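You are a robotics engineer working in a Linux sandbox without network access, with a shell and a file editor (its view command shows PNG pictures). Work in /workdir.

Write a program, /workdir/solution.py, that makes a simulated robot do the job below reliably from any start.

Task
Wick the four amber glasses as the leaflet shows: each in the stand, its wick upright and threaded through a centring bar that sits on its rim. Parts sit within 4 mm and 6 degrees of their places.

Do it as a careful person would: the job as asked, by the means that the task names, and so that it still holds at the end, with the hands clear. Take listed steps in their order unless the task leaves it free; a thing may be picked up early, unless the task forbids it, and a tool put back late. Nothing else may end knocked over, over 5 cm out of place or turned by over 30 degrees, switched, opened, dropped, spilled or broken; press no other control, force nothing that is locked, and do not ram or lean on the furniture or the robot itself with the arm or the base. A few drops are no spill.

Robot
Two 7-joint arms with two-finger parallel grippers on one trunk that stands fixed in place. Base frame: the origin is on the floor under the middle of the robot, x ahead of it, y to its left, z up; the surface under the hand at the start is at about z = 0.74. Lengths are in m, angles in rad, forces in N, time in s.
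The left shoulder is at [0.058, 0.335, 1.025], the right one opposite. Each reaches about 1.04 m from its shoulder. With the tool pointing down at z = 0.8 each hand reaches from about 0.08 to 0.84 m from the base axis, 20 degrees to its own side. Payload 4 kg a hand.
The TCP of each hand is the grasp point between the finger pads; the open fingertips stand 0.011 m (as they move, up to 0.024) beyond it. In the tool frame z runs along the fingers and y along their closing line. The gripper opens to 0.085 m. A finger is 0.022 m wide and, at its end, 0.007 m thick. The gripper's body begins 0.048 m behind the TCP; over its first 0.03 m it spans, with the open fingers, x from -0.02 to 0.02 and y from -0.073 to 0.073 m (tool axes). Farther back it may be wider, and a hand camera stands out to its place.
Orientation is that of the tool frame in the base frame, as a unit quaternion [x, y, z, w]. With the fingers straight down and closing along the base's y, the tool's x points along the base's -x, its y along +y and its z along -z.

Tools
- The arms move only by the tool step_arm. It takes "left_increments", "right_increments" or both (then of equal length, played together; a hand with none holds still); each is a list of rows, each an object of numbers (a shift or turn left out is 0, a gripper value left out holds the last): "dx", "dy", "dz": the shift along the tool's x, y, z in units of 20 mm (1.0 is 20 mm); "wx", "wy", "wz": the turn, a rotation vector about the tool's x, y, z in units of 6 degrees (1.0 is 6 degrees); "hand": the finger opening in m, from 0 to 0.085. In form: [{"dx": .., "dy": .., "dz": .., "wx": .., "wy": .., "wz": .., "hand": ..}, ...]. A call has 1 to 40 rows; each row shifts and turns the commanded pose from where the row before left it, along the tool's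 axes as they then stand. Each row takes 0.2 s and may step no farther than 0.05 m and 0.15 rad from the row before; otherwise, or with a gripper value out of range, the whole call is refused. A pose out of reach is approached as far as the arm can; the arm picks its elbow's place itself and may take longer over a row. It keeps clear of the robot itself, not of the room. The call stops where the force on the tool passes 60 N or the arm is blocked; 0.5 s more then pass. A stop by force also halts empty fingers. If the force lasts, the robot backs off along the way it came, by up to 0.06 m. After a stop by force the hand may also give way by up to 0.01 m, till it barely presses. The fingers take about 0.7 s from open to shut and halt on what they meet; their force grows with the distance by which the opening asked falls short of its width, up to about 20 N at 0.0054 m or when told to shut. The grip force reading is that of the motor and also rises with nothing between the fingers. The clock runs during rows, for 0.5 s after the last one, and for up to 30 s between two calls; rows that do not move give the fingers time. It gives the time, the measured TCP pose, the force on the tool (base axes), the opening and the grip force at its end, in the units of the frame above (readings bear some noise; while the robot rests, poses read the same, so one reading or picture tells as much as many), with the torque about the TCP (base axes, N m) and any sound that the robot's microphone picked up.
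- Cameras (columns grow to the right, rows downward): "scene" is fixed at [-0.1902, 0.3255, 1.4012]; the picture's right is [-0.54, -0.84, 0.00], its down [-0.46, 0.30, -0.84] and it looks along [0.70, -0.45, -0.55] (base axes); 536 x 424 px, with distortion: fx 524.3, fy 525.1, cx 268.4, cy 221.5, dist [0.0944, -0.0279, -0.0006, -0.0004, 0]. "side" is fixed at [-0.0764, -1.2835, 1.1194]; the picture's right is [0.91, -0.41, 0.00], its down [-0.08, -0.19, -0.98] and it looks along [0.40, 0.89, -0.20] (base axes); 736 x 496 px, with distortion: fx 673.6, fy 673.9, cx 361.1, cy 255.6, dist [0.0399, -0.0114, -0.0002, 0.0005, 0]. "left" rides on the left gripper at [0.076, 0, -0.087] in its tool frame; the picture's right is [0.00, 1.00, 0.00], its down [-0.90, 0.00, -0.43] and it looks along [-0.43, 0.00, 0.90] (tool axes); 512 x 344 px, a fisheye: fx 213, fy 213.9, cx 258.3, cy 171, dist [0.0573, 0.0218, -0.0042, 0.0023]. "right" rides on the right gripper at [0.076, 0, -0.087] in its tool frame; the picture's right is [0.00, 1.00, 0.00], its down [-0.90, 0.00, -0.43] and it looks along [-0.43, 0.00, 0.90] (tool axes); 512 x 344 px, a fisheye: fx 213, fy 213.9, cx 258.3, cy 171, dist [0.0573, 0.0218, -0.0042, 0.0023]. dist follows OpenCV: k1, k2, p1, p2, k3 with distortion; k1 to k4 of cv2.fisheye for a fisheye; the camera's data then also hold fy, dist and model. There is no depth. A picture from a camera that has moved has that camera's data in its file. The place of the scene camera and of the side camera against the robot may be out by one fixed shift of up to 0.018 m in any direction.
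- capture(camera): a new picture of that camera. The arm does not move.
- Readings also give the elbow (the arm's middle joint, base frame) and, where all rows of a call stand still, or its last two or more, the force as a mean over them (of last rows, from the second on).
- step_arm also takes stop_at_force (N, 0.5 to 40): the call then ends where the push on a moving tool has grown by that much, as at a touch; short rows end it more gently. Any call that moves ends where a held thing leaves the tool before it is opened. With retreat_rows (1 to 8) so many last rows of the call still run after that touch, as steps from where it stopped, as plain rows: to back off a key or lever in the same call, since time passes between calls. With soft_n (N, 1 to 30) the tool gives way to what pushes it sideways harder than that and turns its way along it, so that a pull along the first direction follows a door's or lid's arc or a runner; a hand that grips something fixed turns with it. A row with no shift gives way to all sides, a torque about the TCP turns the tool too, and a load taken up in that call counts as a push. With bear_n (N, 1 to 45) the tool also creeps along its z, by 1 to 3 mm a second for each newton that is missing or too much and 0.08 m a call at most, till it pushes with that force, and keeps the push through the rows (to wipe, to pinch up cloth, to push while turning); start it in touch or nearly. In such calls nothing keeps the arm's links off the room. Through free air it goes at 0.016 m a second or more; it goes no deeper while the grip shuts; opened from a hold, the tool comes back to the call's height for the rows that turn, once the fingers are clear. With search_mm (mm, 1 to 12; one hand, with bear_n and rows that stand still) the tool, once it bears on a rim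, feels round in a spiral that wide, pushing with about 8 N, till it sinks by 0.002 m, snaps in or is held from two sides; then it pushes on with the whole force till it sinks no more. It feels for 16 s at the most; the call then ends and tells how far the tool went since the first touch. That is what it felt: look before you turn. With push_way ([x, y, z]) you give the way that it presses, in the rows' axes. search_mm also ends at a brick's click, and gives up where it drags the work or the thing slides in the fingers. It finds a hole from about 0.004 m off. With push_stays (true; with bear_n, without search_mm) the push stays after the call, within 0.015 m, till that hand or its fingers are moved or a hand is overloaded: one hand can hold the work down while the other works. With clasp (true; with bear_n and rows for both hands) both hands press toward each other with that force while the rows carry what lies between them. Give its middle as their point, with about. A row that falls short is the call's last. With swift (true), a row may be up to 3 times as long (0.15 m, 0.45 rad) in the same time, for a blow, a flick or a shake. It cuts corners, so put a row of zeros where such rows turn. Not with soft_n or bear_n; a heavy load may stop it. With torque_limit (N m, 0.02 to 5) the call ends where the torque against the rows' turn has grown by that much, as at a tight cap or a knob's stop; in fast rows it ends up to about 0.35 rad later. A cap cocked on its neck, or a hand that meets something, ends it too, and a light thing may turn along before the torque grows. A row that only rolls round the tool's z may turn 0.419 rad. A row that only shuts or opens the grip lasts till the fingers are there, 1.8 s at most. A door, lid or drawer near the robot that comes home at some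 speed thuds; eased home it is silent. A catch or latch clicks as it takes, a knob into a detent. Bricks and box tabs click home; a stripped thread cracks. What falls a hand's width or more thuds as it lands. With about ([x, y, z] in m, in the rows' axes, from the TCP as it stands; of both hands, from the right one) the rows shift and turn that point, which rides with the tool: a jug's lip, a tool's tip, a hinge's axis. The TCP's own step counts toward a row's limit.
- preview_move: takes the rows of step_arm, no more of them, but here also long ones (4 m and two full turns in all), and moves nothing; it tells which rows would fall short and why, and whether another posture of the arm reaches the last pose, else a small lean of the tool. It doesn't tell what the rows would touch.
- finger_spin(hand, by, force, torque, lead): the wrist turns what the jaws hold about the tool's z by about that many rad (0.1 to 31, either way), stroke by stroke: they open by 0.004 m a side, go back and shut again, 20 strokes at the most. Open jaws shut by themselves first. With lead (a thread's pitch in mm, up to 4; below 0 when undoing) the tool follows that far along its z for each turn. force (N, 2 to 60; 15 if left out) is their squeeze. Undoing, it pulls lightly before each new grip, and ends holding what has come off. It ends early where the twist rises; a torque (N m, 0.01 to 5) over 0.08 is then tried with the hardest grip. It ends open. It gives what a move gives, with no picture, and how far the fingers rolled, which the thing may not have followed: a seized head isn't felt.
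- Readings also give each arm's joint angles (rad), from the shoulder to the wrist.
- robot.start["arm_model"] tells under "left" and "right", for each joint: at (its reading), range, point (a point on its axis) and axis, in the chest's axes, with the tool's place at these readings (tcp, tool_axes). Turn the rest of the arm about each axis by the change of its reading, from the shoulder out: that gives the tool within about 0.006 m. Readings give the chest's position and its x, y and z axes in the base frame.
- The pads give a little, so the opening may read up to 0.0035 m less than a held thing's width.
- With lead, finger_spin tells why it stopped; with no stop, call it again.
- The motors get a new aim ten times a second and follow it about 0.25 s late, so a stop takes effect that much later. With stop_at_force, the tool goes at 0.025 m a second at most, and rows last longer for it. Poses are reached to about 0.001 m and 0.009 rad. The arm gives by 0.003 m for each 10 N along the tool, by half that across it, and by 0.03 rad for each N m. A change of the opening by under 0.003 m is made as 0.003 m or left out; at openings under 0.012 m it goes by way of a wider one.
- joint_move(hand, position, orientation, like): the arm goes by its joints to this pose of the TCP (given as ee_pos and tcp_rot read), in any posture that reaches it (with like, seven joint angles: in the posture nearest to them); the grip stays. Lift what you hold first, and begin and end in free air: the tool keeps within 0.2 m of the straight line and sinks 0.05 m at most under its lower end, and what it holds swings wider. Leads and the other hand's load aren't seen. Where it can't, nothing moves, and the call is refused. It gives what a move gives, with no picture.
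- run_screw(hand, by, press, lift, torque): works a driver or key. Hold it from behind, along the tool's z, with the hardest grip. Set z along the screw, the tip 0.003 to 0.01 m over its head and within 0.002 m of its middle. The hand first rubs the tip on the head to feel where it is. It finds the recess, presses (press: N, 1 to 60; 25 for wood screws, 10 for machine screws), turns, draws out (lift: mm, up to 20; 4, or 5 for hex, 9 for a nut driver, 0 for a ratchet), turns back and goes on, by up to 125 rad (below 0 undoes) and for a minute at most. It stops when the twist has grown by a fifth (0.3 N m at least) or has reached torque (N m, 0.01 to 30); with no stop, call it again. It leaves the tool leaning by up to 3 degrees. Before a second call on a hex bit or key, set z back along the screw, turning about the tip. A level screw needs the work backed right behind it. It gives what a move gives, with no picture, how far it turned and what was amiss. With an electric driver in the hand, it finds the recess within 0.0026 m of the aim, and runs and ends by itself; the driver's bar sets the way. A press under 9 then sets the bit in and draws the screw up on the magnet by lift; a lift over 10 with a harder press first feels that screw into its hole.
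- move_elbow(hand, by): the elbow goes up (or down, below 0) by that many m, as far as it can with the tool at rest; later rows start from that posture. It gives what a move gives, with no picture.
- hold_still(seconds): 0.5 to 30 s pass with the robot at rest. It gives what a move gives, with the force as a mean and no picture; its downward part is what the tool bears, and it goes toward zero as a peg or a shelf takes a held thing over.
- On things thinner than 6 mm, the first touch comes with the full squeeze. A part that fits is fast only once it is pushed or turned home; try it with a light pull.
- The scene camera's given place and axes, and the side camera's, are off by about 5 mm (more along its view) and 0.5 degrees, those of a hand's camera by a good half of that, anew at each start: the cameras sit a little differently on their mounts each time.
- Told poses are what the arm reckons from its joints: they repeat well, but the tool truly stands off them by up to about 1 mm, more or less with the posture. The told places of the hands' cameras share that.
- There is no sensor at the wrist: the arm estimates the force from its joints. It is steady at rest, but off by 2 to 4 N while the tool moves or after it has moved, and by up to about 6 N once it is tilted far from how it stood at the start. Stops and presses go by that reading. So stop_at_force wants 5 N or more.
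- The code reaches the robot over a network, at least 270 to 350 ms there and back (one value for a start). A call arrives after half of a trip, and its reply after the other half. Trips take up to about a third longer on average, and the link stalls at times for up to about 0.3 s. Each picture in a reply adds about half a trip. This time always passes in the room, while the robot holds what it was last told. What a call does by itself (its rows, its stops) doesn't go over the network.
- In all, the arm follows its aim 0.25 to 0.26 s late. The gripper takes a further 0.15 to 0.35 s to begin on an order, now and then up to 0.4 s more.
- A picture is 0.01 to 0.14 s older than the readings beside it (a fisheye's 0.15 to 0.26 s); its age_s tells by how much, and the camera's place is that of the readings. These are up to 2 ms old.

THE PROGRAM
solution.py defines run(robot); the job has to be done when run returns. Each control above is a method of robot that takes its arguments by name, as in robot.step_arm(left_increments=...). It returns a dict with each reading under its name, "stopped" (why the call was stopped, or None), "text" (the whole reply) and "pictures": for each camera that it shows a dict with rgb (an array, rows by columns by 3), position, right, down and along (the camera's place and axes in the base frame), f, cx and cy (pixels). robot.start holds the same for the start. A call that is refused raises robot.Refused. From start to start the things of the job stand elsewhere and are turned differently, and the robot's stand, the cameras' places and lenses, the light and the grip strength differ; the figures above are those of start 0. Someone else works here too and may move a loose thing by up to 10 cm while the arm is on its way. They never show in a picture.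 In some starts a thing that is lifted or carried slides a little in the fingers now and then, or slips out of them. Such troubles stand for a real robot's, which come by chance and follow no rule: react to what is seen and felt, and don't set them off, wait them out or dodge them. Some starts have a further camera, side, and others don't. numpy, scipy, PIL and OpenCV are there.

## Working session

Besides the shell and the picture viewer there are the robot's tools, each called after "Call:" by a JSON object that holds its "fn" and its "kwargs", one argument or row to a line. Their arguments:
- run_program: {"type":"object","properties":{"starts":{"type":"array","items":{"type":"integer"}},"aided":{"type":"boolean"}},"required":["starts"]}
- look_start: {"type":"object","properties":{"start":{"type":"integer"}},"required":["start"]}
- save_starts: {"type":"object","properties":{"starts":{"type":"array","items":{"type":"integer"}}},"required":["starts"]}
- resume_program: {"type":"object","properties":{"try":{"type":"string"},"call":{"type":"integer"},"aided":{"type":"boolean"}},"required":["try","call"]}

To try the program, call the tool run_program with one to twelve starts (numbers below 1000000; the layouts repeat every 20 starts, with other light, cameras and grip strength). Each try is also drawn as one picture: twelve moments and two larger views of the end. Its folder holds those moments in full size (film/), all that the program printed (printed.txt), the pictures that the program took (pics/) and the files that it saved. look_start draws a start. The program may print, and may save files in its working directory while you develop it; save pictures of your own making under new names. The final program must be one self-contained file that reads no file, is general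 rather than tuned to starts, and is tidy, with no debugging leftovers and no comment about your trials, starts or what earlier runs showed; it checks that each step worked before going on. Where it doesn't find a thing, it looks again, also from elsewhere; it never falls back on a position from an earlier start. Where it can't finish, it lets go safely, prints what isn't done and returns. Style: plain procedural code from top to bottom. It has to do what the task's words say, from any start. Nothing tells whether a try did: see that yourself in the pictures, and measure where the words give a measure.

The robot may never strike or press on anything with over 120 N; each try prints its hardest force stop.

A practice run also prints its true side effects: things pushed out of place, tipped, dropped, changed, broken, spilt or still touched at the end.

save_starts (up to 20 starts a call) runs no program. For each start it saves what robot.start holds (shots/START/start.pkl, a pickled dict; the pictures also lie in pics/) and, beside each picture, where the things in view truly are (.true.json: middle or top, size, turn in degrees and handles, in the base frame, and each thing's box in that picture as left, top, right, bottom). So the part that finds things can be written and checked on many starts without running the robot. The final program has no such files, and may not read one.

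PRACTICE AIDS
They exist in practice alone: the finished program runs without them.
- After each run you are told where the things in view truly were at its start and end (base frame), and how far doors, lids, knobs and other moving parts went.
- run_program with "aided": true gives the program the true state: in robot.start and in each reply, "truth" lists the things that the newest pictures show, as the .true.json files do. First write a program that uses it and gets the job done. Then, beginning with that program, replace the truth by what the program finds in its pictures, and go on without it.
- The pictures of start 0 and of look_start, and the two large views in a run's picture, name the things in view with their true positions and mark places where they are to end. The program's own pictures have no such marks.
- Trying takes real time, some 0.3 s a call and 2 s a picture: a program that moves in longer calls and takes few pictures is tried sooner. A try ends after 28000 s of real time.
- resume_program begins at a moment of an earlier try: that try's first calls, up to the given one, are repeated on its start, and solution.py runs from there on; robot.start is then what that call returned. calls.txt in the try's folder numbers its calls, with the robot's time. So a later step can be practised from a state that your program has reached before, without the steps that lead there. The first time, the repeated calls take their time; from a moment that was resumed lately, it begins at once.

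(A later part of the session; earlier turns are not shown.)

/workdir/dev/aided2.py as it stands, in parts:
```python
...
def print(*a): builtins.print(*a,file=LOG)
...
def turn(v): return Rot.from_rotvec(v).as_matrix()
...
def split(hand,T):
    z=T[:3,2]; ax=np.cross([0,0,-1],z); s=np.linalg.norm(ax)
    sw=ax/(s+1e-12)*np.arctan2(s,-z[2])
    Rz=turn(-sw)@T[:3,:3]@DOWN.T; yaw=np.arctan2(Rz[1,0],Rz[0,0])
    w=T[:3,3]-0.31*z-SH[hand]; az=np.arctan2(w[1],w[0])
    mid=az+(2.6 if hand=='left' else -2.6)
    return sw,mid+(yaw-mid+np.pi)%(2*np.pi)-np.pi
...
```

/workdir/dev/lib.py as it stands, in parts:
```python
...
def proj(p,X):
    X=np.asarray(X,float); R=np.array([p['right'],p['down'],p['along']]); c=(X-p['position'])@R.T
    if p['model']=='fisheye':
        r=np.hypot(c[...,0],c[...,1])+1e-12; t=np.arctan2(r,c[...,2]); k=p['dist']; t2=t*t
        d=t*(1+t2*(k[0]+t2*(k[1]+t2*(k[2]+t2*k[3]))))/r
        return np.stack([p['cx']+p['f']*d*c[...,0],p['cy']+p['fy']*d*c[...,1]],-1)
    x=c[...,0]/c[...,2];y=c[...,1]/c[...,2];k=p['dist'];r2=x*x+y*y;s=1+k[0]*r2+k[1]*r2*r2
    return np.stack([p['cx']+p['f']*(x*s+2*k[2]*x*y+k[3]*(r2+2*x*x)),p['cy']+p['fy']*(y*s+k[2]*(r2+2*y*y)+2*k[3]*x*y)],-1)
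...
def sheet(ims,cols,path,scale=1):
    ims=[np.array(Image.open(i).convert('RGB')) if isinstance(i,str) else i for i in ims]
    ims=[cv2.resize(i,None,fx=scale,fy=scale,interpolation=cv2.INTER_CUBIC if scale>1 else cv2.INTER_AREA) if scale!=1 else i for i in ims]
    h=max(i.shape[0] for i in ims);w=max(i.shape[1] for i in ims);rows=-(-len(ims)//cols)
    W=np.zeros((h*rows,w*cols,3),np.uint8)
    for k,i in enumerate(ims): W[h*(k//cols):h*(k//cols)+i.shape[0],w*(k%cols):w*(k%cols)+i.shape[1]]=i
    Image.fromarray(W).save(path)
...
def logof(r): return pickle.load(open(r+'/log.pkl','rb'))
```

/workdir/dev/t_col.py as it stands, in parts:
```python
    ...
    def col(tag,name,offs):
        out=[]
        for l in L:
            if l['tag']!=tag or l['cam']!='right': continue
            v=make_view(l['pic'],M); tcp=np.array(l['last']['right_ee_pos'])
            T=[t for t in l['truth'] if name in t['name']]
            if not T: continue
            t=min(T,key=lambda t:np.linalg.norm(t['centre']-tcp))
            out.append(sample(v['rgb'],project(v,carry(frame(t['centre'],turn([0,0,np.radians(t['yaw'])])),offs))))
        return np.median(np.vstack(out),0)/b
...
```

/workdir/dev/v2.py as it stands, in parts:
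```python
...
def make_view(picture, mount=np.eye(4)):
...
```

Call:
{"fn": "run_program", "kwargs": {
  "starts": [18,19,13,7,2,10],
  "aided": true
}}

```text
start 18: the program ran to its end; ended at 135 s after 68 calls; force stops 0; side effects: none; picture: runs/008_start18/film.png
truly, at the start (base frame, m): amber glass middle [0.356, 0.141, 0.777], turned -37.0 degrees; long wick middle [0.503, -0.385, 0.792], turned -90.0 degrees; centring bar middle [0.246, -0.202, 0.756], turned -110.0 degrees; amber glass middle [0.287, -0.013, 0.777], turned -103.0 degrees; long wick middle [0.503, -0.46, 0.792], turned -90.0 degrees; centring bar middle [0.32, -0.546, 0.756], turned 88.0 degrees; amber glass middle [0.455, 0.058, 0.777], turned 1.0 degrees; long wick middle [0.433, -0.385, 0.792], turned -90.0 degrees; centring bar middle [0.431, -0.535, 0.756], turned 101.0 degrees; amber glass middle [0.486, 0.214, 0.777], turned 48.0 degrees; long wick middle [0.433, -0.46, 0.792], turned -90.0 degrees; centring bar middle [0.592, -0.433, 0.747], turned 102.0 degrees; pouring stand middle [0.468, -0.17, 0.763], turned -90.0 degrees; blue work board middle [0.403, -0.17, 0.744], turned -90.0 degrees; candle batch leaflet middle [0.721, -0.162, 0.873], turned -99.0 degrees
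truly, at the end (base frame, m): amber glass middle [0.356, 0.141, 0.777], turned -37.0 degrees; long wick middle [0.503, -0.385, 0.792], turned -90.0 degrees; centring bar middle [0.246, -0.202, 0.756], turned -110.0 degrees; amber glass middle [0.287, -0.013, 0.777], turned -103.0 degrees; long wick middle [0.503, -0.46, 0.792], turned -90.0 degrees; centring bar middle [0.32, -0.546, 0.756], turned 88.0 degrees; amber glass middle [0.455, 0.058, 0.777], turned 1.0 degrees; long wick middle [0.433, -0.385, 0.792], turned -90.0 degrees; centring bar middle [0.431, -0.535, 0.756], turned 102.0 degrees; amber glass middle [0.486, 0.214, 0.777], turned 48.0 degrees; long wick middle [0.433, -0.46, 0.792], turned -90.0 degrees; centring bar middle [0.363, -0.05, 0.781], turned -84.0 degrees; pouring stand middle [0.468, -0.17, 0.763], turned -90.0 degrees; blue work board middle [0.403, -0.17, 0.744], turned -90.0 degrees

start 19: the program crashed; ended at 92 s after 41 calls; force stops 0; side effects: none; picture: runs/008_start19/film.png
truly, at the start (base frame, m): amber glass middle [0.539, 0.092, 0.777], turned -72.0 degrees; long wick middle [0.503, -0.385, 0.792], turned -90.0 degrees; centring bar middle [0.206, -0.343, 0.747], turned 103.0 degrees; amber glass middle [0.332, -0.162, 0.777], turned -75.0 degrees; long wick middle [0.503, -0.46, 0.792], turned -90.0 degrees; centring bar middle [0.249, -0.077, 0.756], turned 100.0 degrees; amber glass middle [0.485, 0.204, 0.777], turned -93.0 degrees; long wick middle [0.433, -0.385, 0.792], turned -90.0 degrees; centring bar middle [0.371, -0.258, 0.756], turned -157.0 degrees; amber glass middle [0.337, 0.097, 0.777], turned -158.0 degrees; long wick middle [0.433, -0.46, 0.792], turned -90.0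 degrees; centring bar middle [0.26, -0.524, 0.756], turned -87.0 degrees; pouring stand middle [0.468, -0.17, 0.763], turned -90.0 degrees; blue work board middle [0.403, -0.17, 0.744], turned -90.0 degrees; candle batch leaflet middle [0.704, -0.174, 0.873], turned -87.0 degrees
truly, at the end (base frame, m): amber glass middle [0.539, 0.092, 0.777], turned -72.0 degrees; long wick middle [0.503, -0.385, 0.792], turned -90.0 degrees; centring bar middle [0.206, -0.343, 0.747], turned 103.0 degrees; amber glass middle [0.332, -0.162, 0.777], turned -75.0 degrees; long wick middle [0.503, -0.46, 0.792], turned -90.0 degrees; centring bar middle [0.249, -0.077, 0.756], turned 100.0 degrees; amber glass middle [0.485, 0.204, 0.777], turned -93.0 degrees; long wick middle [0.433, -0.385, 0.792], turned -90.0 degrees; centring bar middle [0.371, -0.258, 0.756], turned -157.0 degrees; amber glass middle [0.337, 0.097, 0.777], turned -158.0 degrees; long wick middle [0.433, -0.46, 0.792], turned -90.0 degrees; centring bar middle [0.26, -0.524, 0.756], turned -87.0 degrees; blue work board middle [0.403, -0.17, 0.744], turned -90.0 degrees; pouring stand middle [0.468, -0.17, 0.763], turned -90.0 degrees
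Traceback (most recent call last):
  File "solution.py", line 145, in run
    try: job(D)
         ~~~^^^
  File "solution.py", line 109, in job
    move(h,up(h,0.88),G@pose([0,0,-0.1]),grip=0.028); move(h,G@pose([0,0,-0.02])); move(h,G,step=0.01,stop_at_force=8); cap(h,'flip_low')
                                                      ~~~~^^^^^^^^^^^^^^^^^^^^^^^
  File "solution.py", line 56, in move
    if any('out of reach' in k for k in extra) and np.linalg.norm(T[:3,3]-B[:3,3])>0.01: raise RuntimeError('short')
                                                                                         ^^^^^^^^^^^^^^^^^^^^^^^^^^^
RuntimeError: short

start 13: the program ran to its end; ended at 205 s after 92 calls; force stops 0; side effects: none; picture: runs/008_start13/film.png
truly, at the start (base frame, m): amber glass middle [0.492, 0.242, 0.774], turned -158.0 degrees; long wick middle [0.603, -0.385, 0.792], turned -90.0 degrees; centring bar middle [0.446, -0.511, 0.756], turned -167.0 degrees; amber glass middle [0.396, 0.041, 0.777], turned -4.0 degrees; long wick middle [0.603, -0.46, 0.792], turned -90.0 degrees; centring bar middle [0.353, -0.097, 0.753], turned 154.0 degrees; amber glass middle [0.558, 0.139, 0.777], turned 75.0 degrees; long wick middle [0.533, -0.385, 0.792], turned -90.0 degrees; centring bar middle [0.447, -0.455, 0.756], turned -44.0 degrees; amber glass middle [0.443, -0.042, 0.777], turned -33.0 degrees; long wick middle [0.533, -0.46, 0.792], turned -90.0 degrees; centring bar middle [0.653, -0.474, 0.756], turned -47.0 degrees; blue work board middle [0.503, -0.17, 0.744], turned -90.0 degrees; pouring stand middle [0.568, -0.17, 0.763], turned -90.0 degrees; candle batch leaflet middle [0.802, -0.204, 0.873], turned -92.0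 degrees
truly, at the end (base frame, m): amber glass middle [0.492, 0.242, 0.774], turned -158.0 degrees; long wick middle [0.419, -0.232, 0.755], turned 179.0 degrees; centring bar middle [0.458, -0.145, 0.757], turned -180.0 degrees; amber glass middle [0.46, 0.017, 0.774], turned -8.0 degrees; long wick middle [0.603, -0.46, 0.792], turned -90.0 degrees; centring bar middle [0.353, -0.097, 0.753], turned 154.0 degrees; amber glass middle [0.558, 0.139, 0.777], turned 75.0 degrees; long wick middle [0.533, -0.385, 0.792], turned -90.0 degrees; centring bar middle [0.447, -0.455, 0.756], turned -44.0 degrees; amber glass middle [0.442, -0.041, 0.777], turned -28.0 degrees; long wick middle [0.533, -0.46, 0.792], turned -90.0 degrees; centring bar middle [0.653, -0.474, 0.756], turned -47.0 degrees

start 7: the program ran to its end; ended at 199 s after 86 calls; force stops 0; side effects: none; picture: runs/008_start7/film.png
truly, at the start (base frame, m): amber glass middle [0.374, 0.109, 0.777], turned -110.0 degrees; long wick middle [0.503, -0.385, 0.792], turned -90.0 degrees; centring bar middle [0.262, -0.347, 0.756], turned -39.0 degrees; amber glass middle [0.575, 0.141, 0.774], turned 81.0 degrees; long wick middle [0.503, -0.46, 0.792], turned -90.0 degrees; centring bar middle [0.246, -0.165, 0.756], turned -72.0 degrees; amber glass middle [0.487, 0.177, 0.777], turned 15.0 degrees; long wick middle [0.433, -0.385, 0.792], turned -90.0 degrees; centring bar middle [0.367, -0.451, 0.756], turned -145.0 degrees; amber glass middle [0.343, -0.087, 0.777], turned -15.0 degrees; long wick middle [0.433, -0.46, 0.792], turned -90.0 degrees; centring bar middle [0.367, -0.538, 0.756], turned 37.0 degrees; pouring stand middle [0.468, -0.17, 0.763],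 turned -90.0 degrees; candle batch leaflet middle [0.699, -0.235, 0.873], turned -91.0 degrees; blue work board middle [0.403, -0.17, 0.744], turned -90.0 degrees
truly, at the end (base frame, m): amber glass middle [0.374, 0.109, 0.777], turned -110.0 degrees; long wick middle [0.357, -0.218, 0.755], turned 174.0 degrees; centring bar middle [0.262, -0.347, 0.756], turned -39.0 degrees; amber glass middle [0.575, 0.141, 0.774], turned 81.0 degrees; long wick middle [0.503, -0.46, 0.792], turned -90.0 degrees; centring bar middle [0.222, -0.169, 0.747], turned -83.0 degrees; amber glass middle [0.487, 0.177, 0.777], turned 15.0 degrees; long wick middle [0.433, -0.385, 0.792], turned -90.0 degrees; centring bar middle [0.367, -0.451, 0.756], turned -145.0 degrees; amber glass middle [0.267, -0.131, 0.774], turned 155.0 degrees; long wick middle [0.433, -0.46, 0.792], turned -90.0 degrees; centring bar middle [0.318, 0.034, 0.757], turned 0.0 degrees

start 2: the program ran to its end; ended at 210 s after 92 calls; force stops 0; side effects: none; picture: runs/008_start2/film.png
truly, at the start (base frame, m): amber glass middle [0.577, 0.1, 0.777], turned 96.0 degrees; long wick middle [0.553, -0.385, 0.792], turned -90.0 degrees; centring bar middle [0.36, -0.111, 0.756], turned 167.0 degrees; amber glass middle [0.45, 0.229, 0.777], turned -169.0 degrees; long wick middle [0.553, -0.46, 0.792], turned -90.0 degrees; centring bar middle [0.619, -0.504, 0.752], turned -55.0 degrees; amber glass middle [0.421, -0.011, 0.777], turned 93.0 degrees; long wick middle [0.483, -0.385, 0.792], turned -90.0 degrees; centring bar middle [0.342, -0.5, 0.756], turned 98.0 degrees; amber glass middle [0.384, 0.069, 0.777], turned 5.0 degrees; long wick middle [0.483, -0.46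, 0.792], turned -90.0 degrees; centring bar middle [0.423, -0.489, 0.756], turned -92.0 degrees; pouring stand middle [0.518, -0.17, 0.763], turned -90.0 degrees; blue work board middle [0.453, -0.17, 0.744], turned -90.0 degrees; candle batch leaflet middle [0.776, -0.149, 0.873], turned -95.0 degrees
truly, at the end (base frame, m): amber glass middle [0.356, -0.047, 0.774], turned -3.0 degrees; long wick middle [0.37, -0.255, 0.755], turned -180.0 degrees; centring bar middle [0.408, -0.187, 0.757], turned -179.0 degrees; amber glass middle [0.45, 0.229, 0.777], turned -169.0 degrees; long wick middle [0.553, -0.46, 0.792], turned -90.0 degrees; centring bar middle [0.619, -0.504, 0.752], turned -55.0 degrees; amber glass middle [0.427, -0.016, 0.777], turned 115.0 degrees; long wick middle [0.483, -0.385, 0.792], turned -90.0 degrees; centring bar middle [0.342, -0.5, 0.756], turned 98.0 degrees; amber glass middle [0.384, 0.069, 0.777], turned 5.0 degrees; long wick middle [0.483, -0.46, 0.792], turned -90.0 degrees; centring bar middle [0.423, -0.489, 0.756], turned -92.0 degrees

start 10: the program ran to its end; ended at 210 s after 92 calls; force stops 0; side effects: none; picture: runs/008_start10/film.png
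truly, at the start (base frame, m): amber glass middle [0.358, -0.141, 0.777], turned 94.0 degrees; long wick middle [0.503, -0.385, 0.792], turned -90.0 degrees; centring bar middle [0.319, -0.282, 0.756], turned 137.0 degrees; amber glass middle [0.512, 0.073, 0.777], turned -168.0 degrees; long wick middle [0.503, -0.46, 0.792], turned -90.0 degrees; centring bar middle [0.568, -0.459, 0.752], turned 46.0 degrees; amber glass middle [0.322, -0.03, 0.777], turned -121.0 degrees; long wick middle [0.433, -0.385, 0.792], turned -90.0 degrees; centring bar middle [0.262, -0.301, 0.756], turned -104.0 degrees; amber glass middle [0.444, 0.194, 0.777], turned 76.0 degrees; long wick middle [0.433, -0.46, 0.792], turned -90.0 degrees; centring bar middle [0.283, -0.175, 0.756], turned -67.0 degrees; pouring stand middle [0.468, -0.17, 0.763], turned -90.0 degrees; candle batch leaflet middle [0.705, -0.196, 0.873], turned -85.0 degrees; blue work board middle [0.403, -0.17, 0.744], turned -90.0 degrees
truly, at the end (base frame, m): amber glass middle [0.358, -0.141, 0.777], turned 94.0 degrees; long wick middle [0.361, 0.066, 0.755], turned -179.0 degrees; centring bar middle [0.319, -0.282, 0.756], turned 137.0 degrees; amber glass middle [0.368, -0.082, 0.774], turned 177.0 degrees; long wick middle [0.503, -0.46, 0.792], turned -90.0 degrees; centring bar middle [0.568, -0.459, 0.752], turned 46.0 degrees; amber glass middle [0.305, -0.039, 0.777], turned -107.0 degrees; long wick middle [0.433, -0.385, 0.792], turned -90.0 degrees; centring bar middle [0.262, -0.301, 0.756], turned -104.0 degrees; amber glass middle [0.444, 0.194, 0.777], turned 76.0 degrees; long wick middle [0.433, -0.46, 0.792], turned -90.0 degrees; centring bar middle [0.359, -0.206, 0.757], turned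 0.0 degrees
```

```bash
cd /workdir; tail -n 32 runs/008_start18/dev_log.txt | cut -c1-230; echo; tail -n 9 runs/008_start19/dev_log.txt | cut -c1-330; grep -h '>>' runs/008_start{13,7,2,10}/dev_log.txt | cut -c1-200 | head; python -c "
import sys; sys.path.insert(0,'dev')
from lib import *
L=logof('runs/008_start18')
C=[l for l in L if l['tag'].startswith(('flip','hand'))]
print([(l['tag'],l['cam']) for l in C])
sheet([l['pic']['rgb'][:344,60:452] if l['cam']!='scene' else l['pic']['rgb'][40:384,60:452] for l in C][:15],5,'v/a.png',0.85)
"
```

```text
42 r [ 0.5958 -0.4516  0.7665] -78 err [0. 0. 0.] 0.0 F [-0.9, 2.0, 1.3] w 0.016 23.2 q [-0.5  0.9 -0.5  1.4  0.5  0.9  1.6] 88.5
43 r [ 0.36 -0.2   0.95] -90 err [-0.4  0.1  0. ] 0.1 F [-0.3, 0.5, 1.2] w 0.016 23.2 q [-0.2  0.2 -0.7  2.   0.2  1.   1. ] 92.2
45 r [ 0.3598 -0.0695  0.931 ] -90 err [ 0.3  0.6 -0.4] 0.2 F [-2.4, 1.1, 1.6] w 0.016 23.1 q [-1.   1.7 -1.2  2.3 -0.4  0.3  2.3] 95.7
[{'name': 'centring bar', 'centre': [0.36, -0.05, 0.95], 'size': [0.064, 0.016, 0.014], 'yaw': 125.0, 'tilt': 90, 'foot_top_z': [0.918, 0.982]}]
47 l [0.3599 0.0732 0.9684] 94 err [-2.8  4.4  0.2] 5.9 F [2.5, 1.7, -1.3] w 0.0352 0.0 q [-0.3  0.9 -0.2  2.3 -1.4  1.4  3.1] 101.9
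   >> ['stops so far: 1', 'stopped in row 22 (left hand): the arm was blocked (upper arm on something outside); the commanded pose is now the measured one'] {'the left upper arm leant on something, up to 36 N': '', 'stops so far':
50 l [0.3601 0.0032 0.9685] 91 err [-8.8 64.8  1.1] 6.0 F [2.6, 1.4, -0.9] w 0.0352 0.1 q [-0.3  0.9 -0.2  2.3 -1.4  1.3  3.1] 104.0
   >> ['hardest press of base, trunk or arm so far: 55 N', 'stops so far: 2', 'stopped in row 1 (left hand): the arm was blocked (upper arm on something outside); the commanded pose is now the measured one'] {'the left upper arm l
52 l [ 0.3602 -0.0268  0.9685] 89 err [-14.3  85.1   3.2] 6.5 F [2.4, 1.4, -1.9] w 0.0352 0.0 q [-0.3  0.8 -0.3  2.3 -1.4  1.3  3.1] 105.7
   >> ['hardest press of base, trunk or arm so far: 62 N', 'stops so far: 3', 'stopped in row 1 (left hand): the arm was blocked (upper arm on something outside); the commanded pose is now the measured one'] {'the left upper arm l
56 l [0.3438 0.0576 0.9717] 89 err [0. 0. 0.] 0.0 F [2.2, 2.0, -1.0] w 0.009 0.1 q [-0.3  0.8 -0.3  2.3 -1.4  1.3  3.1] 108.9
   >> ['hardest press of base, trunk or arm so far: 62 N', 'stops so far: 3'] {'the left upper arm leant on something, up to 46 N': '', 'hardest press of base, trunk or arm so far': '62 N', 'stops so far': 3}
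[-2.4, 0.7, 1.0]
57 r [ 0.3596 -0.0697  0.9307] -90 err [0. 0. 0.] 0.0 F [-2.7, 1.0, 1.2] w 0.0352 0.1 q [-1.   1.7 -1.2  2.3 -0.4  0.3  2.3] 110.8
   >> ['heard: thud', 'hardest press of base, trunk or arm so far: 62 N', 'stops so far: 3'] {'the left upper arm leant on something, up to 22 N': '', 'heard': 'thud', 'hardest press of base, trunk or arm so far': '62 N', 'stops s
58 r [ 0.3599 -0.1497  0.9307] -90 err [0.7 0.2 0.3] 0.0 F [-1.1, 1.1, 2.1] w 0.0352 0.0 q [-1.2  1.5 -1.1  2.2 -0.3  0.6  2.3] 113.1
   >> ['hardest press of base, trunk or arm so far: 62 N', 'stops so far: 3'] {'the left upper arm leant on something, up to 24 N': '', 'hardest press of base, trunk or arm so far': '62 N', 'stops so far': 3}
60 r [ 0.4  -0.48  1.05] -150 err [-0.1  0.2  1.3] 0.3 F [-0.5, 0.3, -0.4] w 0.0352 0.1 q [-1.   0.2 -0.7  1.7  0.1  1.3  0.8] 118.2
   >> ['hardest press of base, trunk or arm so far: 62 N', 'stops so far: 3'] {'the left upper arm leant on something, up to 21 N': '', 'hardest press of base, trunk or arm so far': '62 N', 'stops so far': 3}
61 l [ 0.358 -0.28   0.88 ] 90 err [3.  2.2 0.5] 0.4 F [-0.4, 0.8, 0.5] w 0.009 0.0 q [ 1.3  1.1  0.6  0.7 -0.6  1.5  0.7] 122.3
   >> ['hardest press of base, trunk or arm so far: 62 N', 'stops so far: 3'] {'the left upper arm leant on something, up to 18 N': '', 'hardest press of base, trunk or arm so far': '62 N', 'stops so far': 3}
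63 l [ 0.358 -0.28   0.79 ] 90 err [-0.4 -0.7  0.6] 0.4 F [0.6, 1.3, 1.7] w 0.009 0.1 q [ 1.3  1.2  0.6  0.8 -0.6  1.3  0.7] 124.2
   >> ['hardest press of base, trunk or arm so far: 62 N', 'stops so far: 3'] {'hardest press of base, trunk or arm so far': '62 N', 'stops so far': 3}
64 l [ 0.358 -0.28   0.77 ] 90 err [0.2 0.3 3.7] 0.2 F [-0.7, 0.0, 4.1] w 0.0083 0.0 q [ 1.3  1.2  0.6  0.8 -0.6  1.3  0.7] 126.5
   >> ['hardest press of base, trunk or arm so far: 62 N', 'stops so far: 3', "stopped in row 6 (left hand): the force on the tool changed by as much as was asked's line, as far along as th"] {'hardest press of base, trunk or arm 
65 l [ 0.3583 -0.2798  0.7738] 90 err [0. 0. 0.] 0.0 F [-0.3, -0.2, 3.1] w 0.0355 0.0 q [ 1.3  1.2  0.6  0.8 -0.6  1.3  0.7] 128.5
   >> ['hardest press of base, trunk or arm so far: 62 N', 'stops so far: 3'] {'hardest press of base, trunk or arm so far': '62 N', 'stops so far': 3}
66 l [ 0.3583 -0.2798  0.9   ] 90 err [-0.2  0.2 -0.2] 0.2 F [0.8, 0.2, 0.4] w 0.0355 0.0 q [ 1.3  1.1  0.6  0.6 -0.5  1.5  0.6] 130.1
   >> ['hardest press of base, trunk or arm so far: 62 N', 'stops so far: 3'] {'hardest press of base, trunk or arm so far': '62 N', 'stops so far': 3}
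[{'name': 'centring bar', 'centre': [0.246, -0.202, 0.756], 'size': [0.064, 0.016, 0.014], 'yaw': -110.0, 'tilt': 0, 'foot_top_z': [0.749, 0.763]}, {'name': 'centring bar', 'centre': [0.32, -0.546, 0.756], 'size': [0.064, 0.016, 0
68 l [0.38 0.28 1.05] 180 err [ 0.9 -0.5  0.7] 0.4 F [-0.4, 0.6, 1.3] w 0.0355 0.0 q [ 1.4  0.1  1.3  1.8 -0.1  1.3 -0. ] 135.2
   >> ['hardest press of base, trunk or arm so far: 62 N', 'stops so far: 3'] {'hardest press of base, trunk or arm so far': '62 N', 'stops so far': 3}

30 r [ 0.468 -0.2    0.88 ] -90 err [-0.1  0.4  0.5] 0.5 F [-1.2, 0.5, 0.6] w 0.0851 0.1 q [-0.1  0.5 -0.6  1.8  0.4  0.9  0.9] 65.0
32 r [ 0.468 -0.17   0.87 ] -180 err [ 0.1  0.2 -1.3] 0.4 F [-2.4, 0.7, 0.2] w 0.0851 0.0 q [ 0.3  0.5 -0.1  1.8  0.1  0.8 -0.4] 68.4
34 r [ 0.2307 -0.3443  0.8255] -20 err [ 1.3 -0.6  0.7] 0.1 F [-1.3, 0.2, 1.8] w 0.0851 0.2 q [-0.6  0.6 -0.8  2.3  0.4  0.8  2.3] 74.8
36 r [ 0.2307 -0.3443  0.8255] -110 err [-0.7 -0.6 -0.2] 0.2 F [-0.4, 0.8, 1.4] w 0.0851 0.2 q [-0.4  0.5 -0.4  2.4  0.2  0.7  1. ] 79.4
38 r [ 0.2307 -0.3443  0.8255] -200 err [0.5 0.7 0.1] 0.4 F [-1.6, 0.5, 1.8] w 0.0851 0.1 q [-0.2  0.4 -0.2  2.4  0.1  0.7 -0.4] 84.0
lean 0.3283352951316412 [-0.07253945  0.31420287 -0.94658047] side 1 [-0.22495105  0.97437006  0.        ]
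40 r [ 0.2107 -0.3634  0.8629] -77 err [-0.9  0.  -0.1] 0.5 F [-1.0, 1.4, 0.5] w 0.0281 0.1 q [-1.2  0.2 -0.6  2.5 -0.2  0.7  2.5] 89.2
41 r [ 0.2049 -0.3383  0.7872] -77 err [  4.  -17.3  50.1] 0.2 F [-0.1, 1.0, 0.6] w 0.0281 0.2 q [-1.4  0.5 -1.1  2.5  0.4  0.6  1.8] 91.9
   >> [] {'right hand out of reach, approached as far as the arm can': 'row 2 (row 2: joint 4 at its end (1 is at the shoulder); short by 0.026 m and 0.0 rad)'}
   >> [] {'left hand out of reach, approached as far as the arm can': 'row 11 (row 11: joint 4 at its end (1 is at the shoulder); short by 0.001 m and 0.122 rad)'}
   >> ["stopped in row 9 (right hand): the force on the tool changed by as much as was asked's line, as far along as t"] {}
   >> ["stopped in row 7 (right hand): the force on the tool changed by as much as was asked's line, as far along as t"] {}
   >> ["stopped in row 9 (right hand): the force on the tool changed by as much as was asked's line, as far along as t"] {}
   >> ["stopped in row 6 (right hand): the force on the tool changed by as much as was asked's line, as far along as t"] {}
   >> ["stopped in row 10 (right hand): the force on the tool changed by as much as was asked's line, as far along as "] {}
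   >> ["stopped in row 8 (right hand): the force on the tool changed by as much as was asked's line, as far along as t"] {}
   >> ["stopped in row 4 (right hand): the force on the tool changed by as much as was asked's line, as far along as t"] {}
   >> ["stopped in row 9 (right hand): the force on the tool changed by as much as was asked's line, as far along as t"] {}
   >> ["stopped in row 8 (right hand): the force on the tool changed by as much as was asked's line, as far along as t"] {}
[('flipped', 'right'), ('flipped', 'right'), ('flip_low', 'right'), ('flip_held', 'right'), ('flip_shown', 'right'), ('flip_shown', 'left'), ('hand', 'scene'), ('flip_shown', 'left'), ('flip_both', 'left'), ('flip_both', 'right'), ('hand', 'scene'), ('flip_taken', 'left'), ('flip_taken', 'left'), ('flip_done', 'left')]
```

View /workdir/v/a.png

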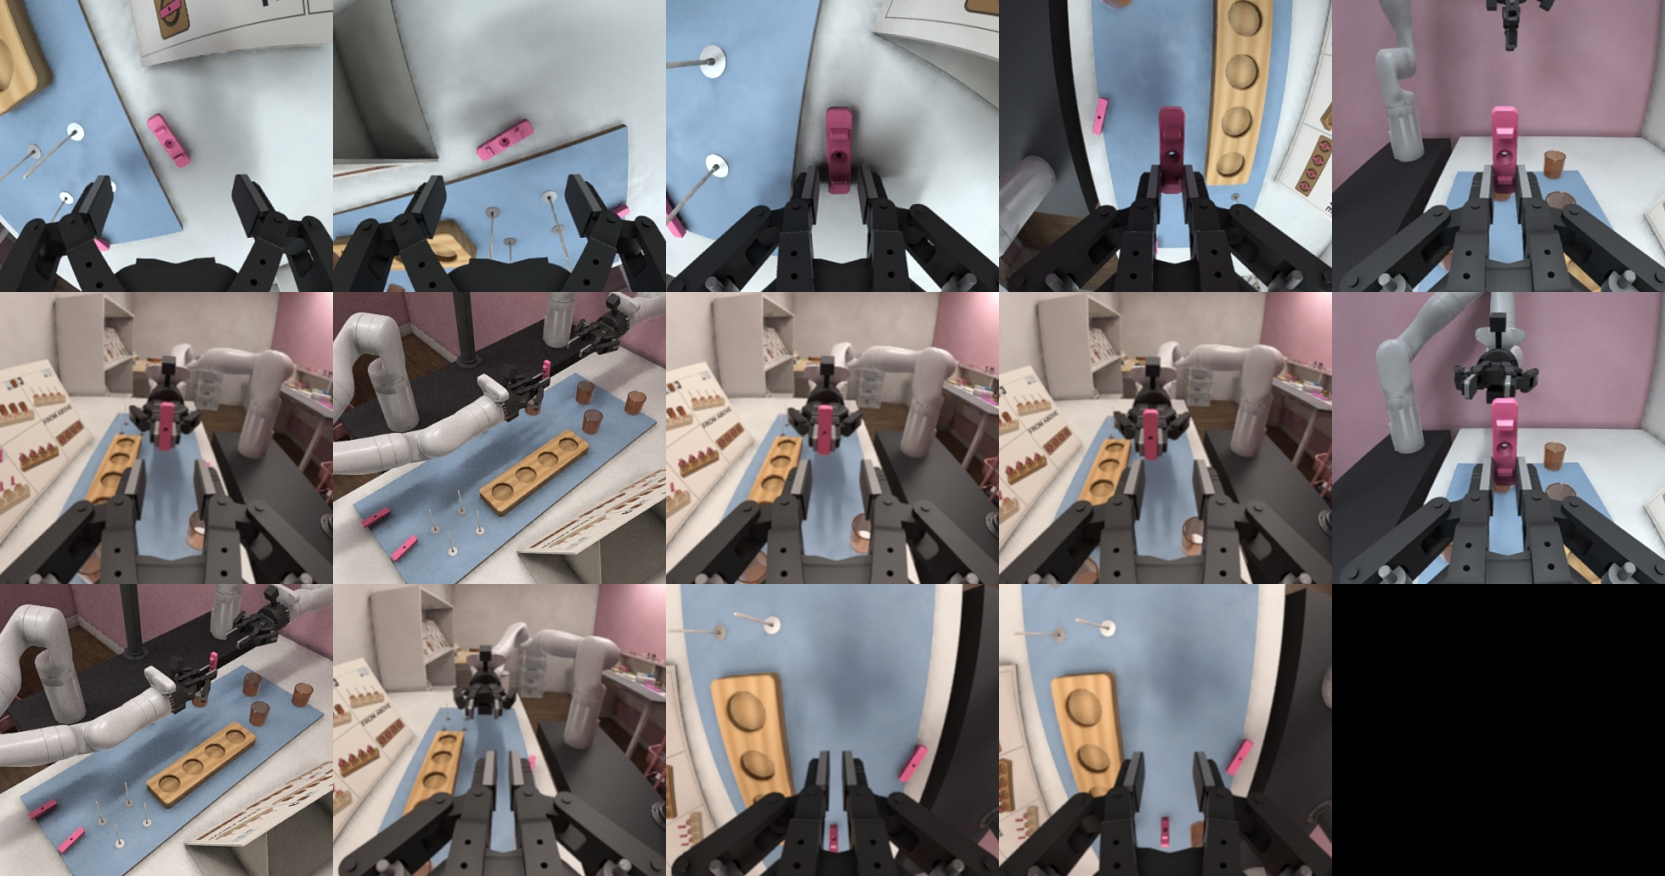

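```bash
cd /workdir
python - <<'E'
import sys; sys.path.insert(0,'dev')
from lib import *
for r in sorted(glob.glob('runs/00[5-8]*')):
    L=logof(r); e=np.array([l['last']['left_elbow'] for l in L]); k=e[:,1].argmax(); print(r[5:],'left elbow max y',e[k],L[k]['tag'],np.round(L[k]['last']['left_ee_pos'],2),end=' | ')
ims=[]
def crop(l,c,size=110):
    u=proj(l['pic'],c); return cv2.getRectSubPix(l['pic']['rgb'],(size,size),(float(u[0]),float(u[1])))
def near(l,n):
    T=[t for t in l['truth'] if n in t['name'] and t['tilt']>3]; return min(T,key=lambda t:np.linalg.norm(np.subtract(t['centre'],l['last']['right_ee_pos'])))
for s in(18,19):
    for l in logof(f'runs/008_start{s}'):
        if l['tag']in('flipped','flip_shown') and l['cam']=='right': ims.append(crop(l,near(l,'bar')['centre']))
for s in(13,10):
    for l in logof(f'runs/008_start{s}'):
        if l['tag'].startswith('lying'): ims.append(crop(l,near(l,l['tag'][6:])['centre']))
for s in(7,2):
    for l in logof(f'runs/008_start{s}'):
        if l['tag']=='tilted': ims.append(crop(l,near(l,'a')['centre']))
sheet(ims[:30],6,'v/a.png',2.3)
E
```

```text
005_start0 left elbow max y [0.085  0.4062 1.4381] cal [0.38 0.33 1.05] | 005_start1 left elbow max y [0.147 0.112 1.374] survey [0.45 0.17 1.  ] | 006_start1 left elbow max y [0.0799 0.332  1.4449] survey [0.38 0.28 1.05] | 006_start4 left elbow max y [0.3141 0.3721 1.3571] glass [0.55 0.27 0.87] | 006_start9 left elbow max y [0.0819 0.3341 1.4449] survey [0.38 0.28 1.05] | 007_start11 left elbow max y [0.2131 0.4569 1.396 ] survey [0.47 0.28 1.03] | 007_start12 left elbow max y [0.2039 0.4779 1.3921] survey [0.46 0.29 1.04] | 007_start15 left elbow max y [0.2019 0.377  1.418 ] survey [0.48 0.26 1.01] | 007_start16 left elbow max y [0.274  0.3699 1.3849] survey [0.52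 0.17 1.04] | 007_start17 left elbow max y [0.1499 0.3401 1.436 ] survey [0.42 0.19 1.07] | 007_start5 left elbow max y [0.2499 0.3688 1.3979] survey [0.5  0.2  1.01] | 007_start6 left elbow max y [0.2839 0.3761 1.378 ] survey [0.51 0.17 1.  ] | 007_start8 left elbow max y [0.2171 0.389  1.4111] survey [0.49 0.24 1.06] | 008_start10 left elbow max y [0.244  0.3941 1.398 ] survey [0.38 0.27 1.  ] | 008_start13 left elbow max y [0.2419 0.391  1.399 ] survey [0.38 0.27 1.  ] | 008_start18 left elbow max y [0.358  0.4361 1.3028] flip_shown [0.35 0.07 0.97] | 008_start19 left elbow max y [0.246  0.3959 1.397 ] survey [0.38 0.27 1.  ] | 008_start2 left elbow max y [0.247  0.3971 1.3958] survey [0.38 0.27 1.  ] | 008_start7 left elbow max y [0.2448 0.395  1.397 ] survey [0.38 0.27 1.  ] | 
```

View /workdir/v/a.png

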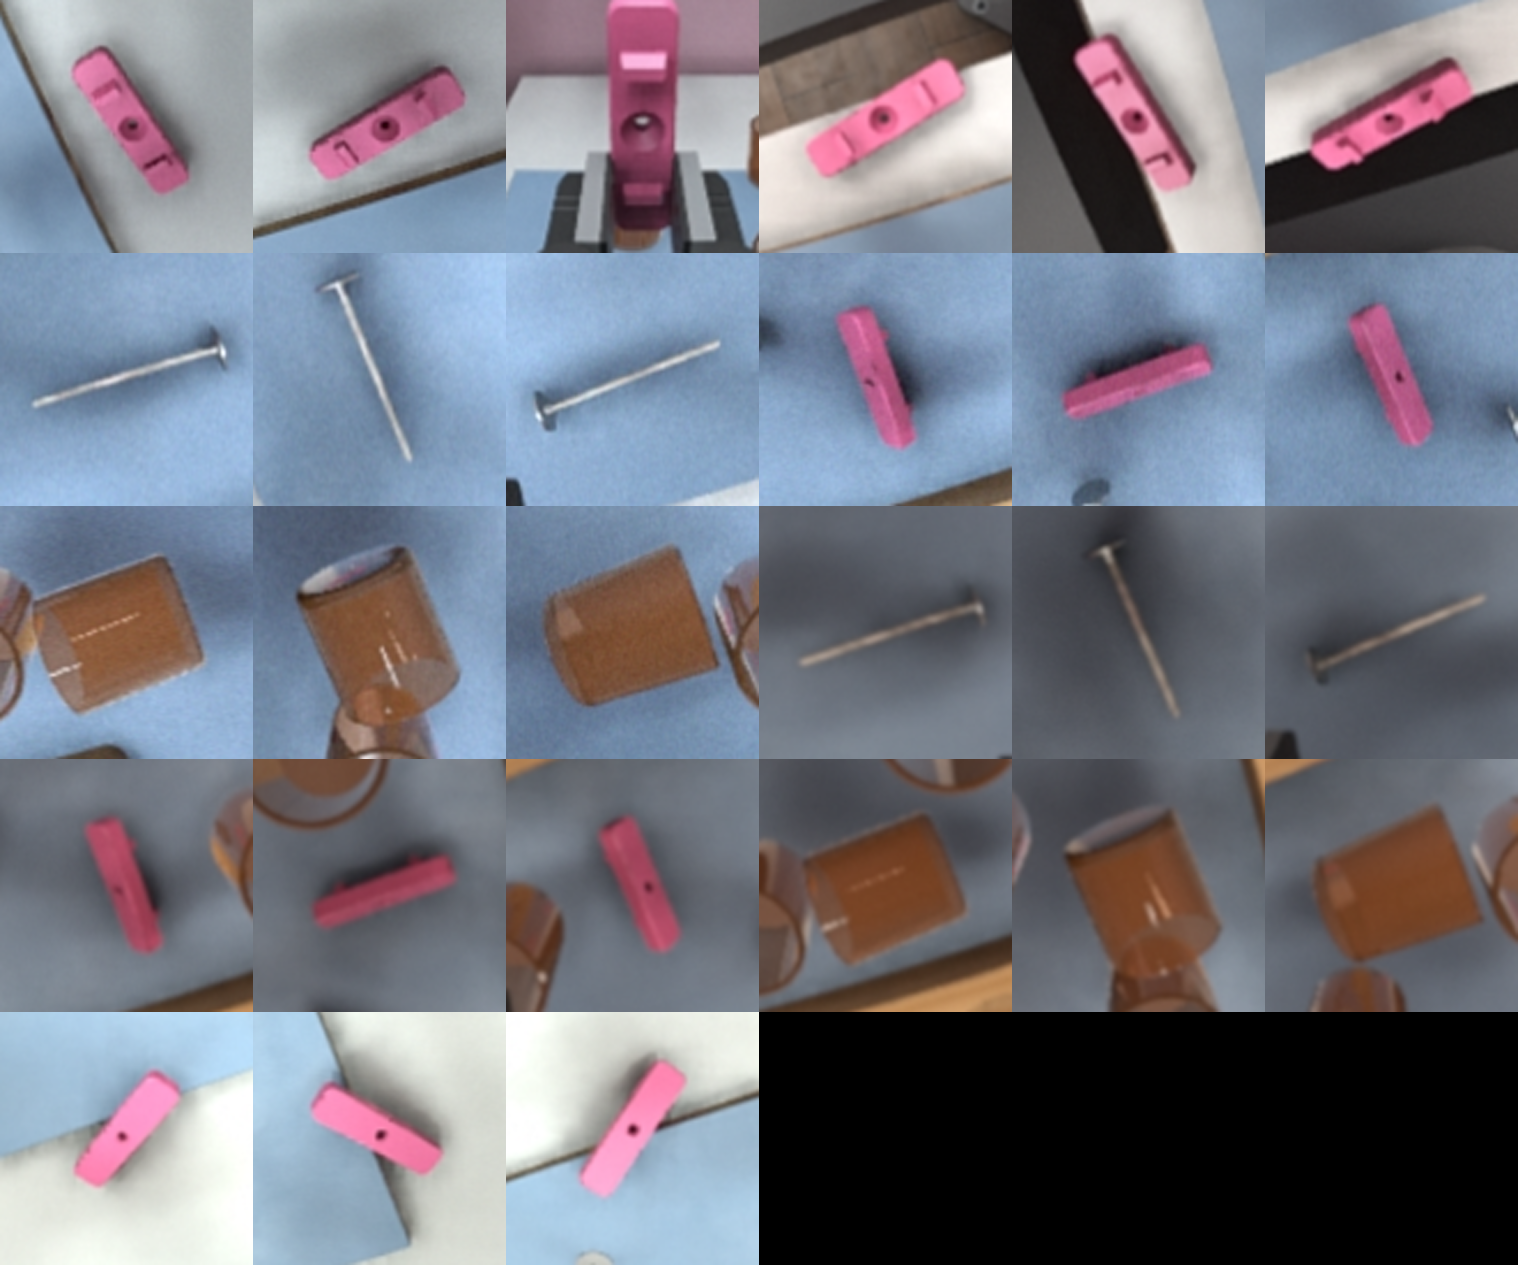

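```bash
cd /workdir
cat >> dev/v2.py <<'E'

def ramp(values, low, high):
    return np.clip((values - low) / (high - low), 0, 1)

def evidence(kind, view):
    colour = view["colour"]
    red, green, blue = cv2.split(colour / (colour.sum(2, keepdims=True) + 0.2))
    pink = ramp(red + blue - 2 * green, 0.12, 0.2) * ramp(red - green, 0.08, 0.14)
    if kind == "bar":
        return pink
    if kind == "glass":
        return ramp(red - green, 0.045, 0.08) * ramp(colour[..., 1], 0.95, 0.8) * (1 - pink)
    if kind == "stand":
        return ramp(red - blue, 0.15, 0.22) * ramp(green - blue, 0.04, 0.08)
    if kind == "board":
        return ramp(np.abs(red - blue) + np.abs(green - blue), 0.09, 0.05)
    coarse = np.clip(colour * 128, 0, 255).astype(np.uint8)
    return ramp(norm(colour - cv2.medianBlur(coarse, 15) / np.float32(128), axis=2), 0.06, 0.2)
E
cat > dev/t3.py <<'E'
from data import *
ims=[]
for r,h,k in(('008_start10','right',2),('006_start1','left',0),('008_start19','right',2),('007_start15','right',1),('008_start13','right',1)):
    l=[l for l in logof('runs/'+r) if l['tag']=='survey' and l['cam']==h][k]; v=make_view(l['pic'])
    E={k:evidence(k,v)*v['clear'] for k in('bar','glass','stand','board','wick')}
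    ims+=[l['pic']['rgb'][:260],(np.dstack([E['bar'],E['glass'],E['board']])*255).astype(np.uint8)[:260],(np.dstack([E['stand']*.6,E['wick'],E['wick']])*255).astype(np.uint8)[:260]]
sheet(ims,3,'v/a.png')
E
python dev/t3.py
```

```text
(no output)
```

View /workdir/v/a.png

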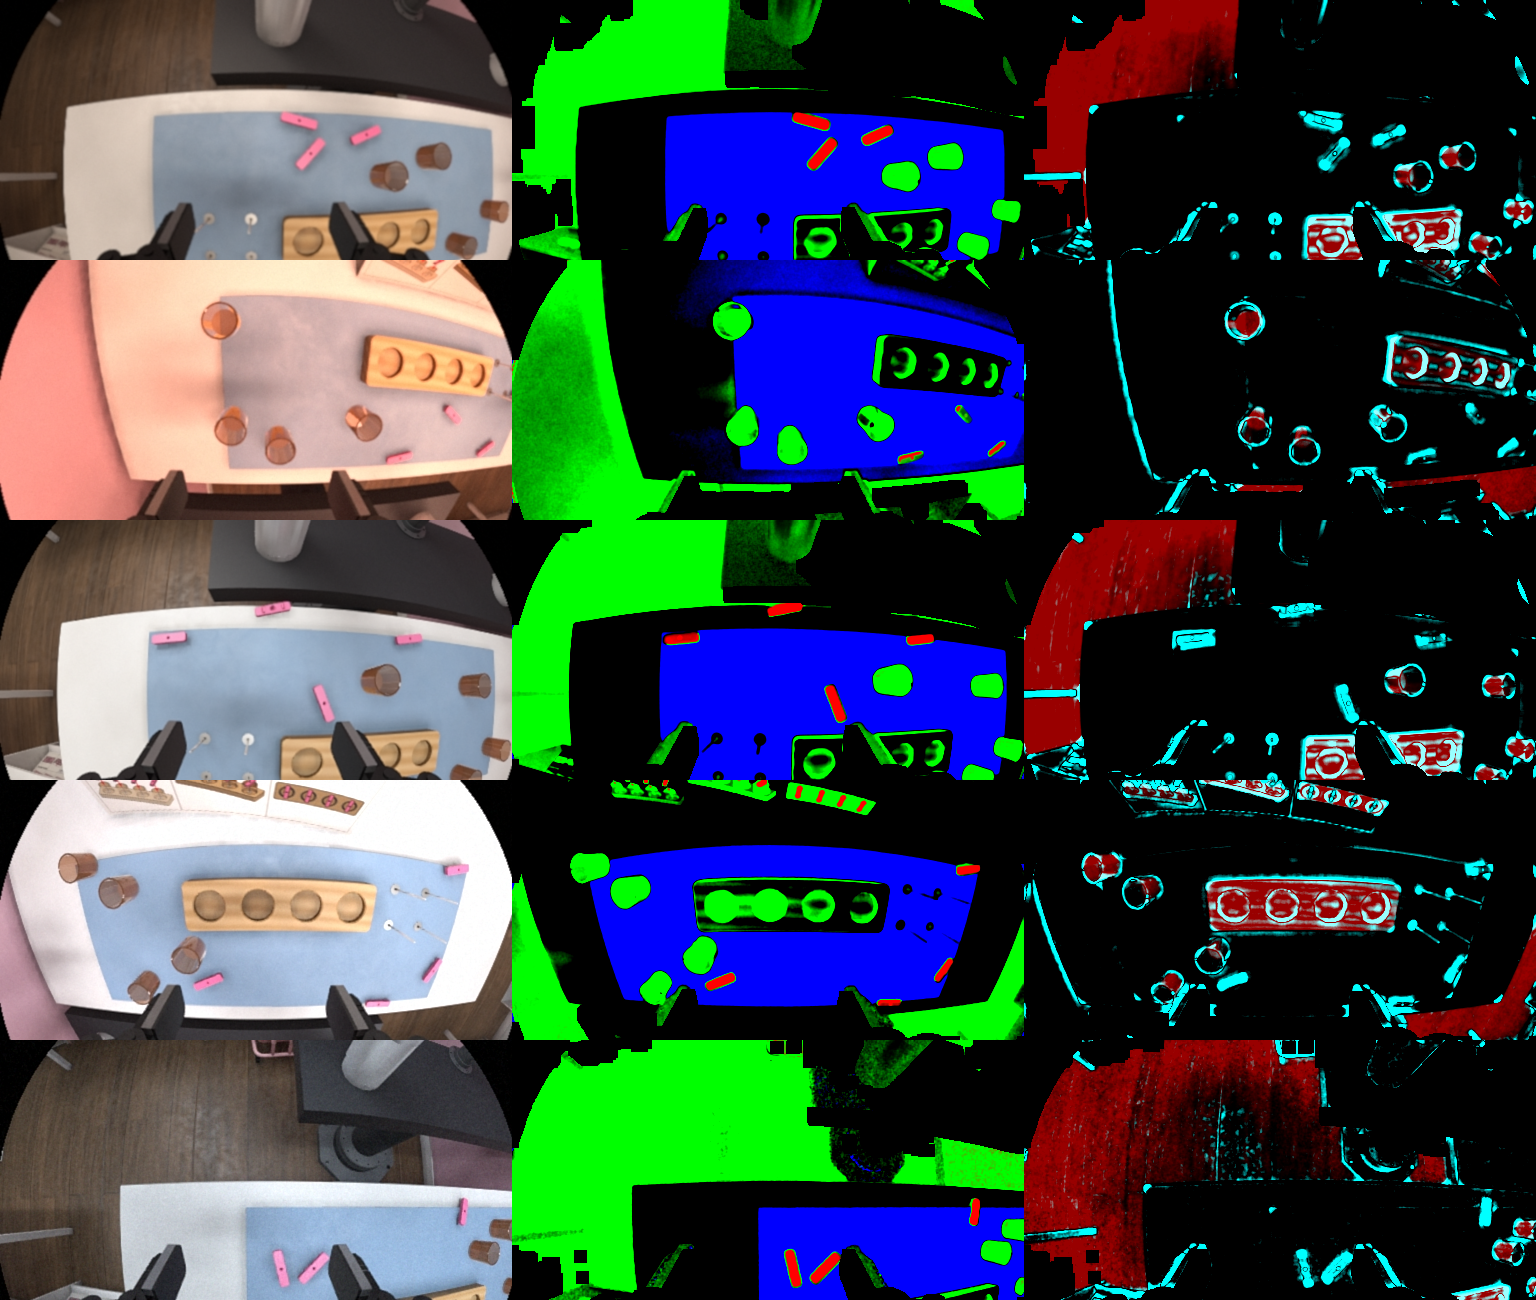

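Call:
{"fn": "save_starts", "kwargs": {
  "starts": [20,21,22,23,24,25,26,27,28,29,30,31,32,33,34,35,36,37,38,39]
}}

```text
shots/20: start.pkl, pics/000_scene.true.json, pics/000_right.true.json, pics/000_left.true.json, pics/000_side.true.json
shots/21: start.pkl, pics/000_scene.true.json, pics/000_right.true.json, pics/000_left.true.json, pics/000_side.true.json
shots/22: start.pkl, pics/000_scene.true.json, pics/000_right.true.json, pics/000_left.true.json, pics/000_side.true.json
shots/23: start.pkl, pics/000_scene.true.json, pics/000_right.true.json, pics/000_left.true.json, pics/000_side.true.json
shots/24: start.pkl, pics/000_scene.true.json, pics/000_right.true.json, pics/000_left.true.json, pics/000_side.true.json
shots/25: start.pkl, pics/000_scene.true.json, pics/000_right.true.json, pics/000_left.true.json, pics/000_side.true.json
shots/26: start.pkl, pics/000_scene.true.json, pics/000_right.true.json, pics/000_left.true.json, pics/000_side.true.json
shots/27: start.pkl, pics/000_scene.true.json, pics/000_right.true.json, pics/000_left.true.json, pics/000_side.true.json
shots/28: start.pkl, pics/000_scene.true.json, pics/000_right.true.json, pics/000_left.true.json, pics/000_side.true.json
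shots/29: start.pkl, pics/000_scene.true.json, pics/000_right.true.json, pics/000_left.true.json, pics/000_side.true.json
shots/30: start.pkl, pics/000_scene.true.json, pics/000_right.true.json, pics/000_left.true.json, pics/000_side.true.json
shots/31: start.pkl, pics/000_scene.true.json, pics/000_right.true.json, pics/000_left.true.json, pics/000_side.true.json
shots/32: start.pkl, pics/000_scene.true.json, pics/000_right.true.json, pics/000_left.true.json, pics/000_side.true.json
shots/33: start.pkl, pics/000_scene.true.json, pics/000_right.true.json, pics/000_left.true.json, pics/000_side.true.json
shots/34: start.pkl, pics/000_scene.true.json, pics/000_right.true.json, pics/000_left.true.json, pics/000_side.true.json
shots/35: start.pkl, pics/000_scene.true.json, pics/000_right.true.json, pics/000_left.true.json, pics/000_side.true.json
shots/36: start.pkl, pics/000_scene.true.json, pics/000_right.true.json, pics/000_left.true.json, pics/000_side.true.json
shots/37: start.pkl, pics/000_scene.true.json, pics/000_right.true.json, pics/000_left.true.json, pics/000_side.true.json
shots/38: start.pkl, pics/000_scene.true.json, pics/000_right.true.json, pics/000_left.true.json, pics/000_side.true.json
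shots/39: start.pkl, pics/000_scene.true.json, pics/000_right.true.json, pics/000_left.true.json, pics/000_side.true.json
```

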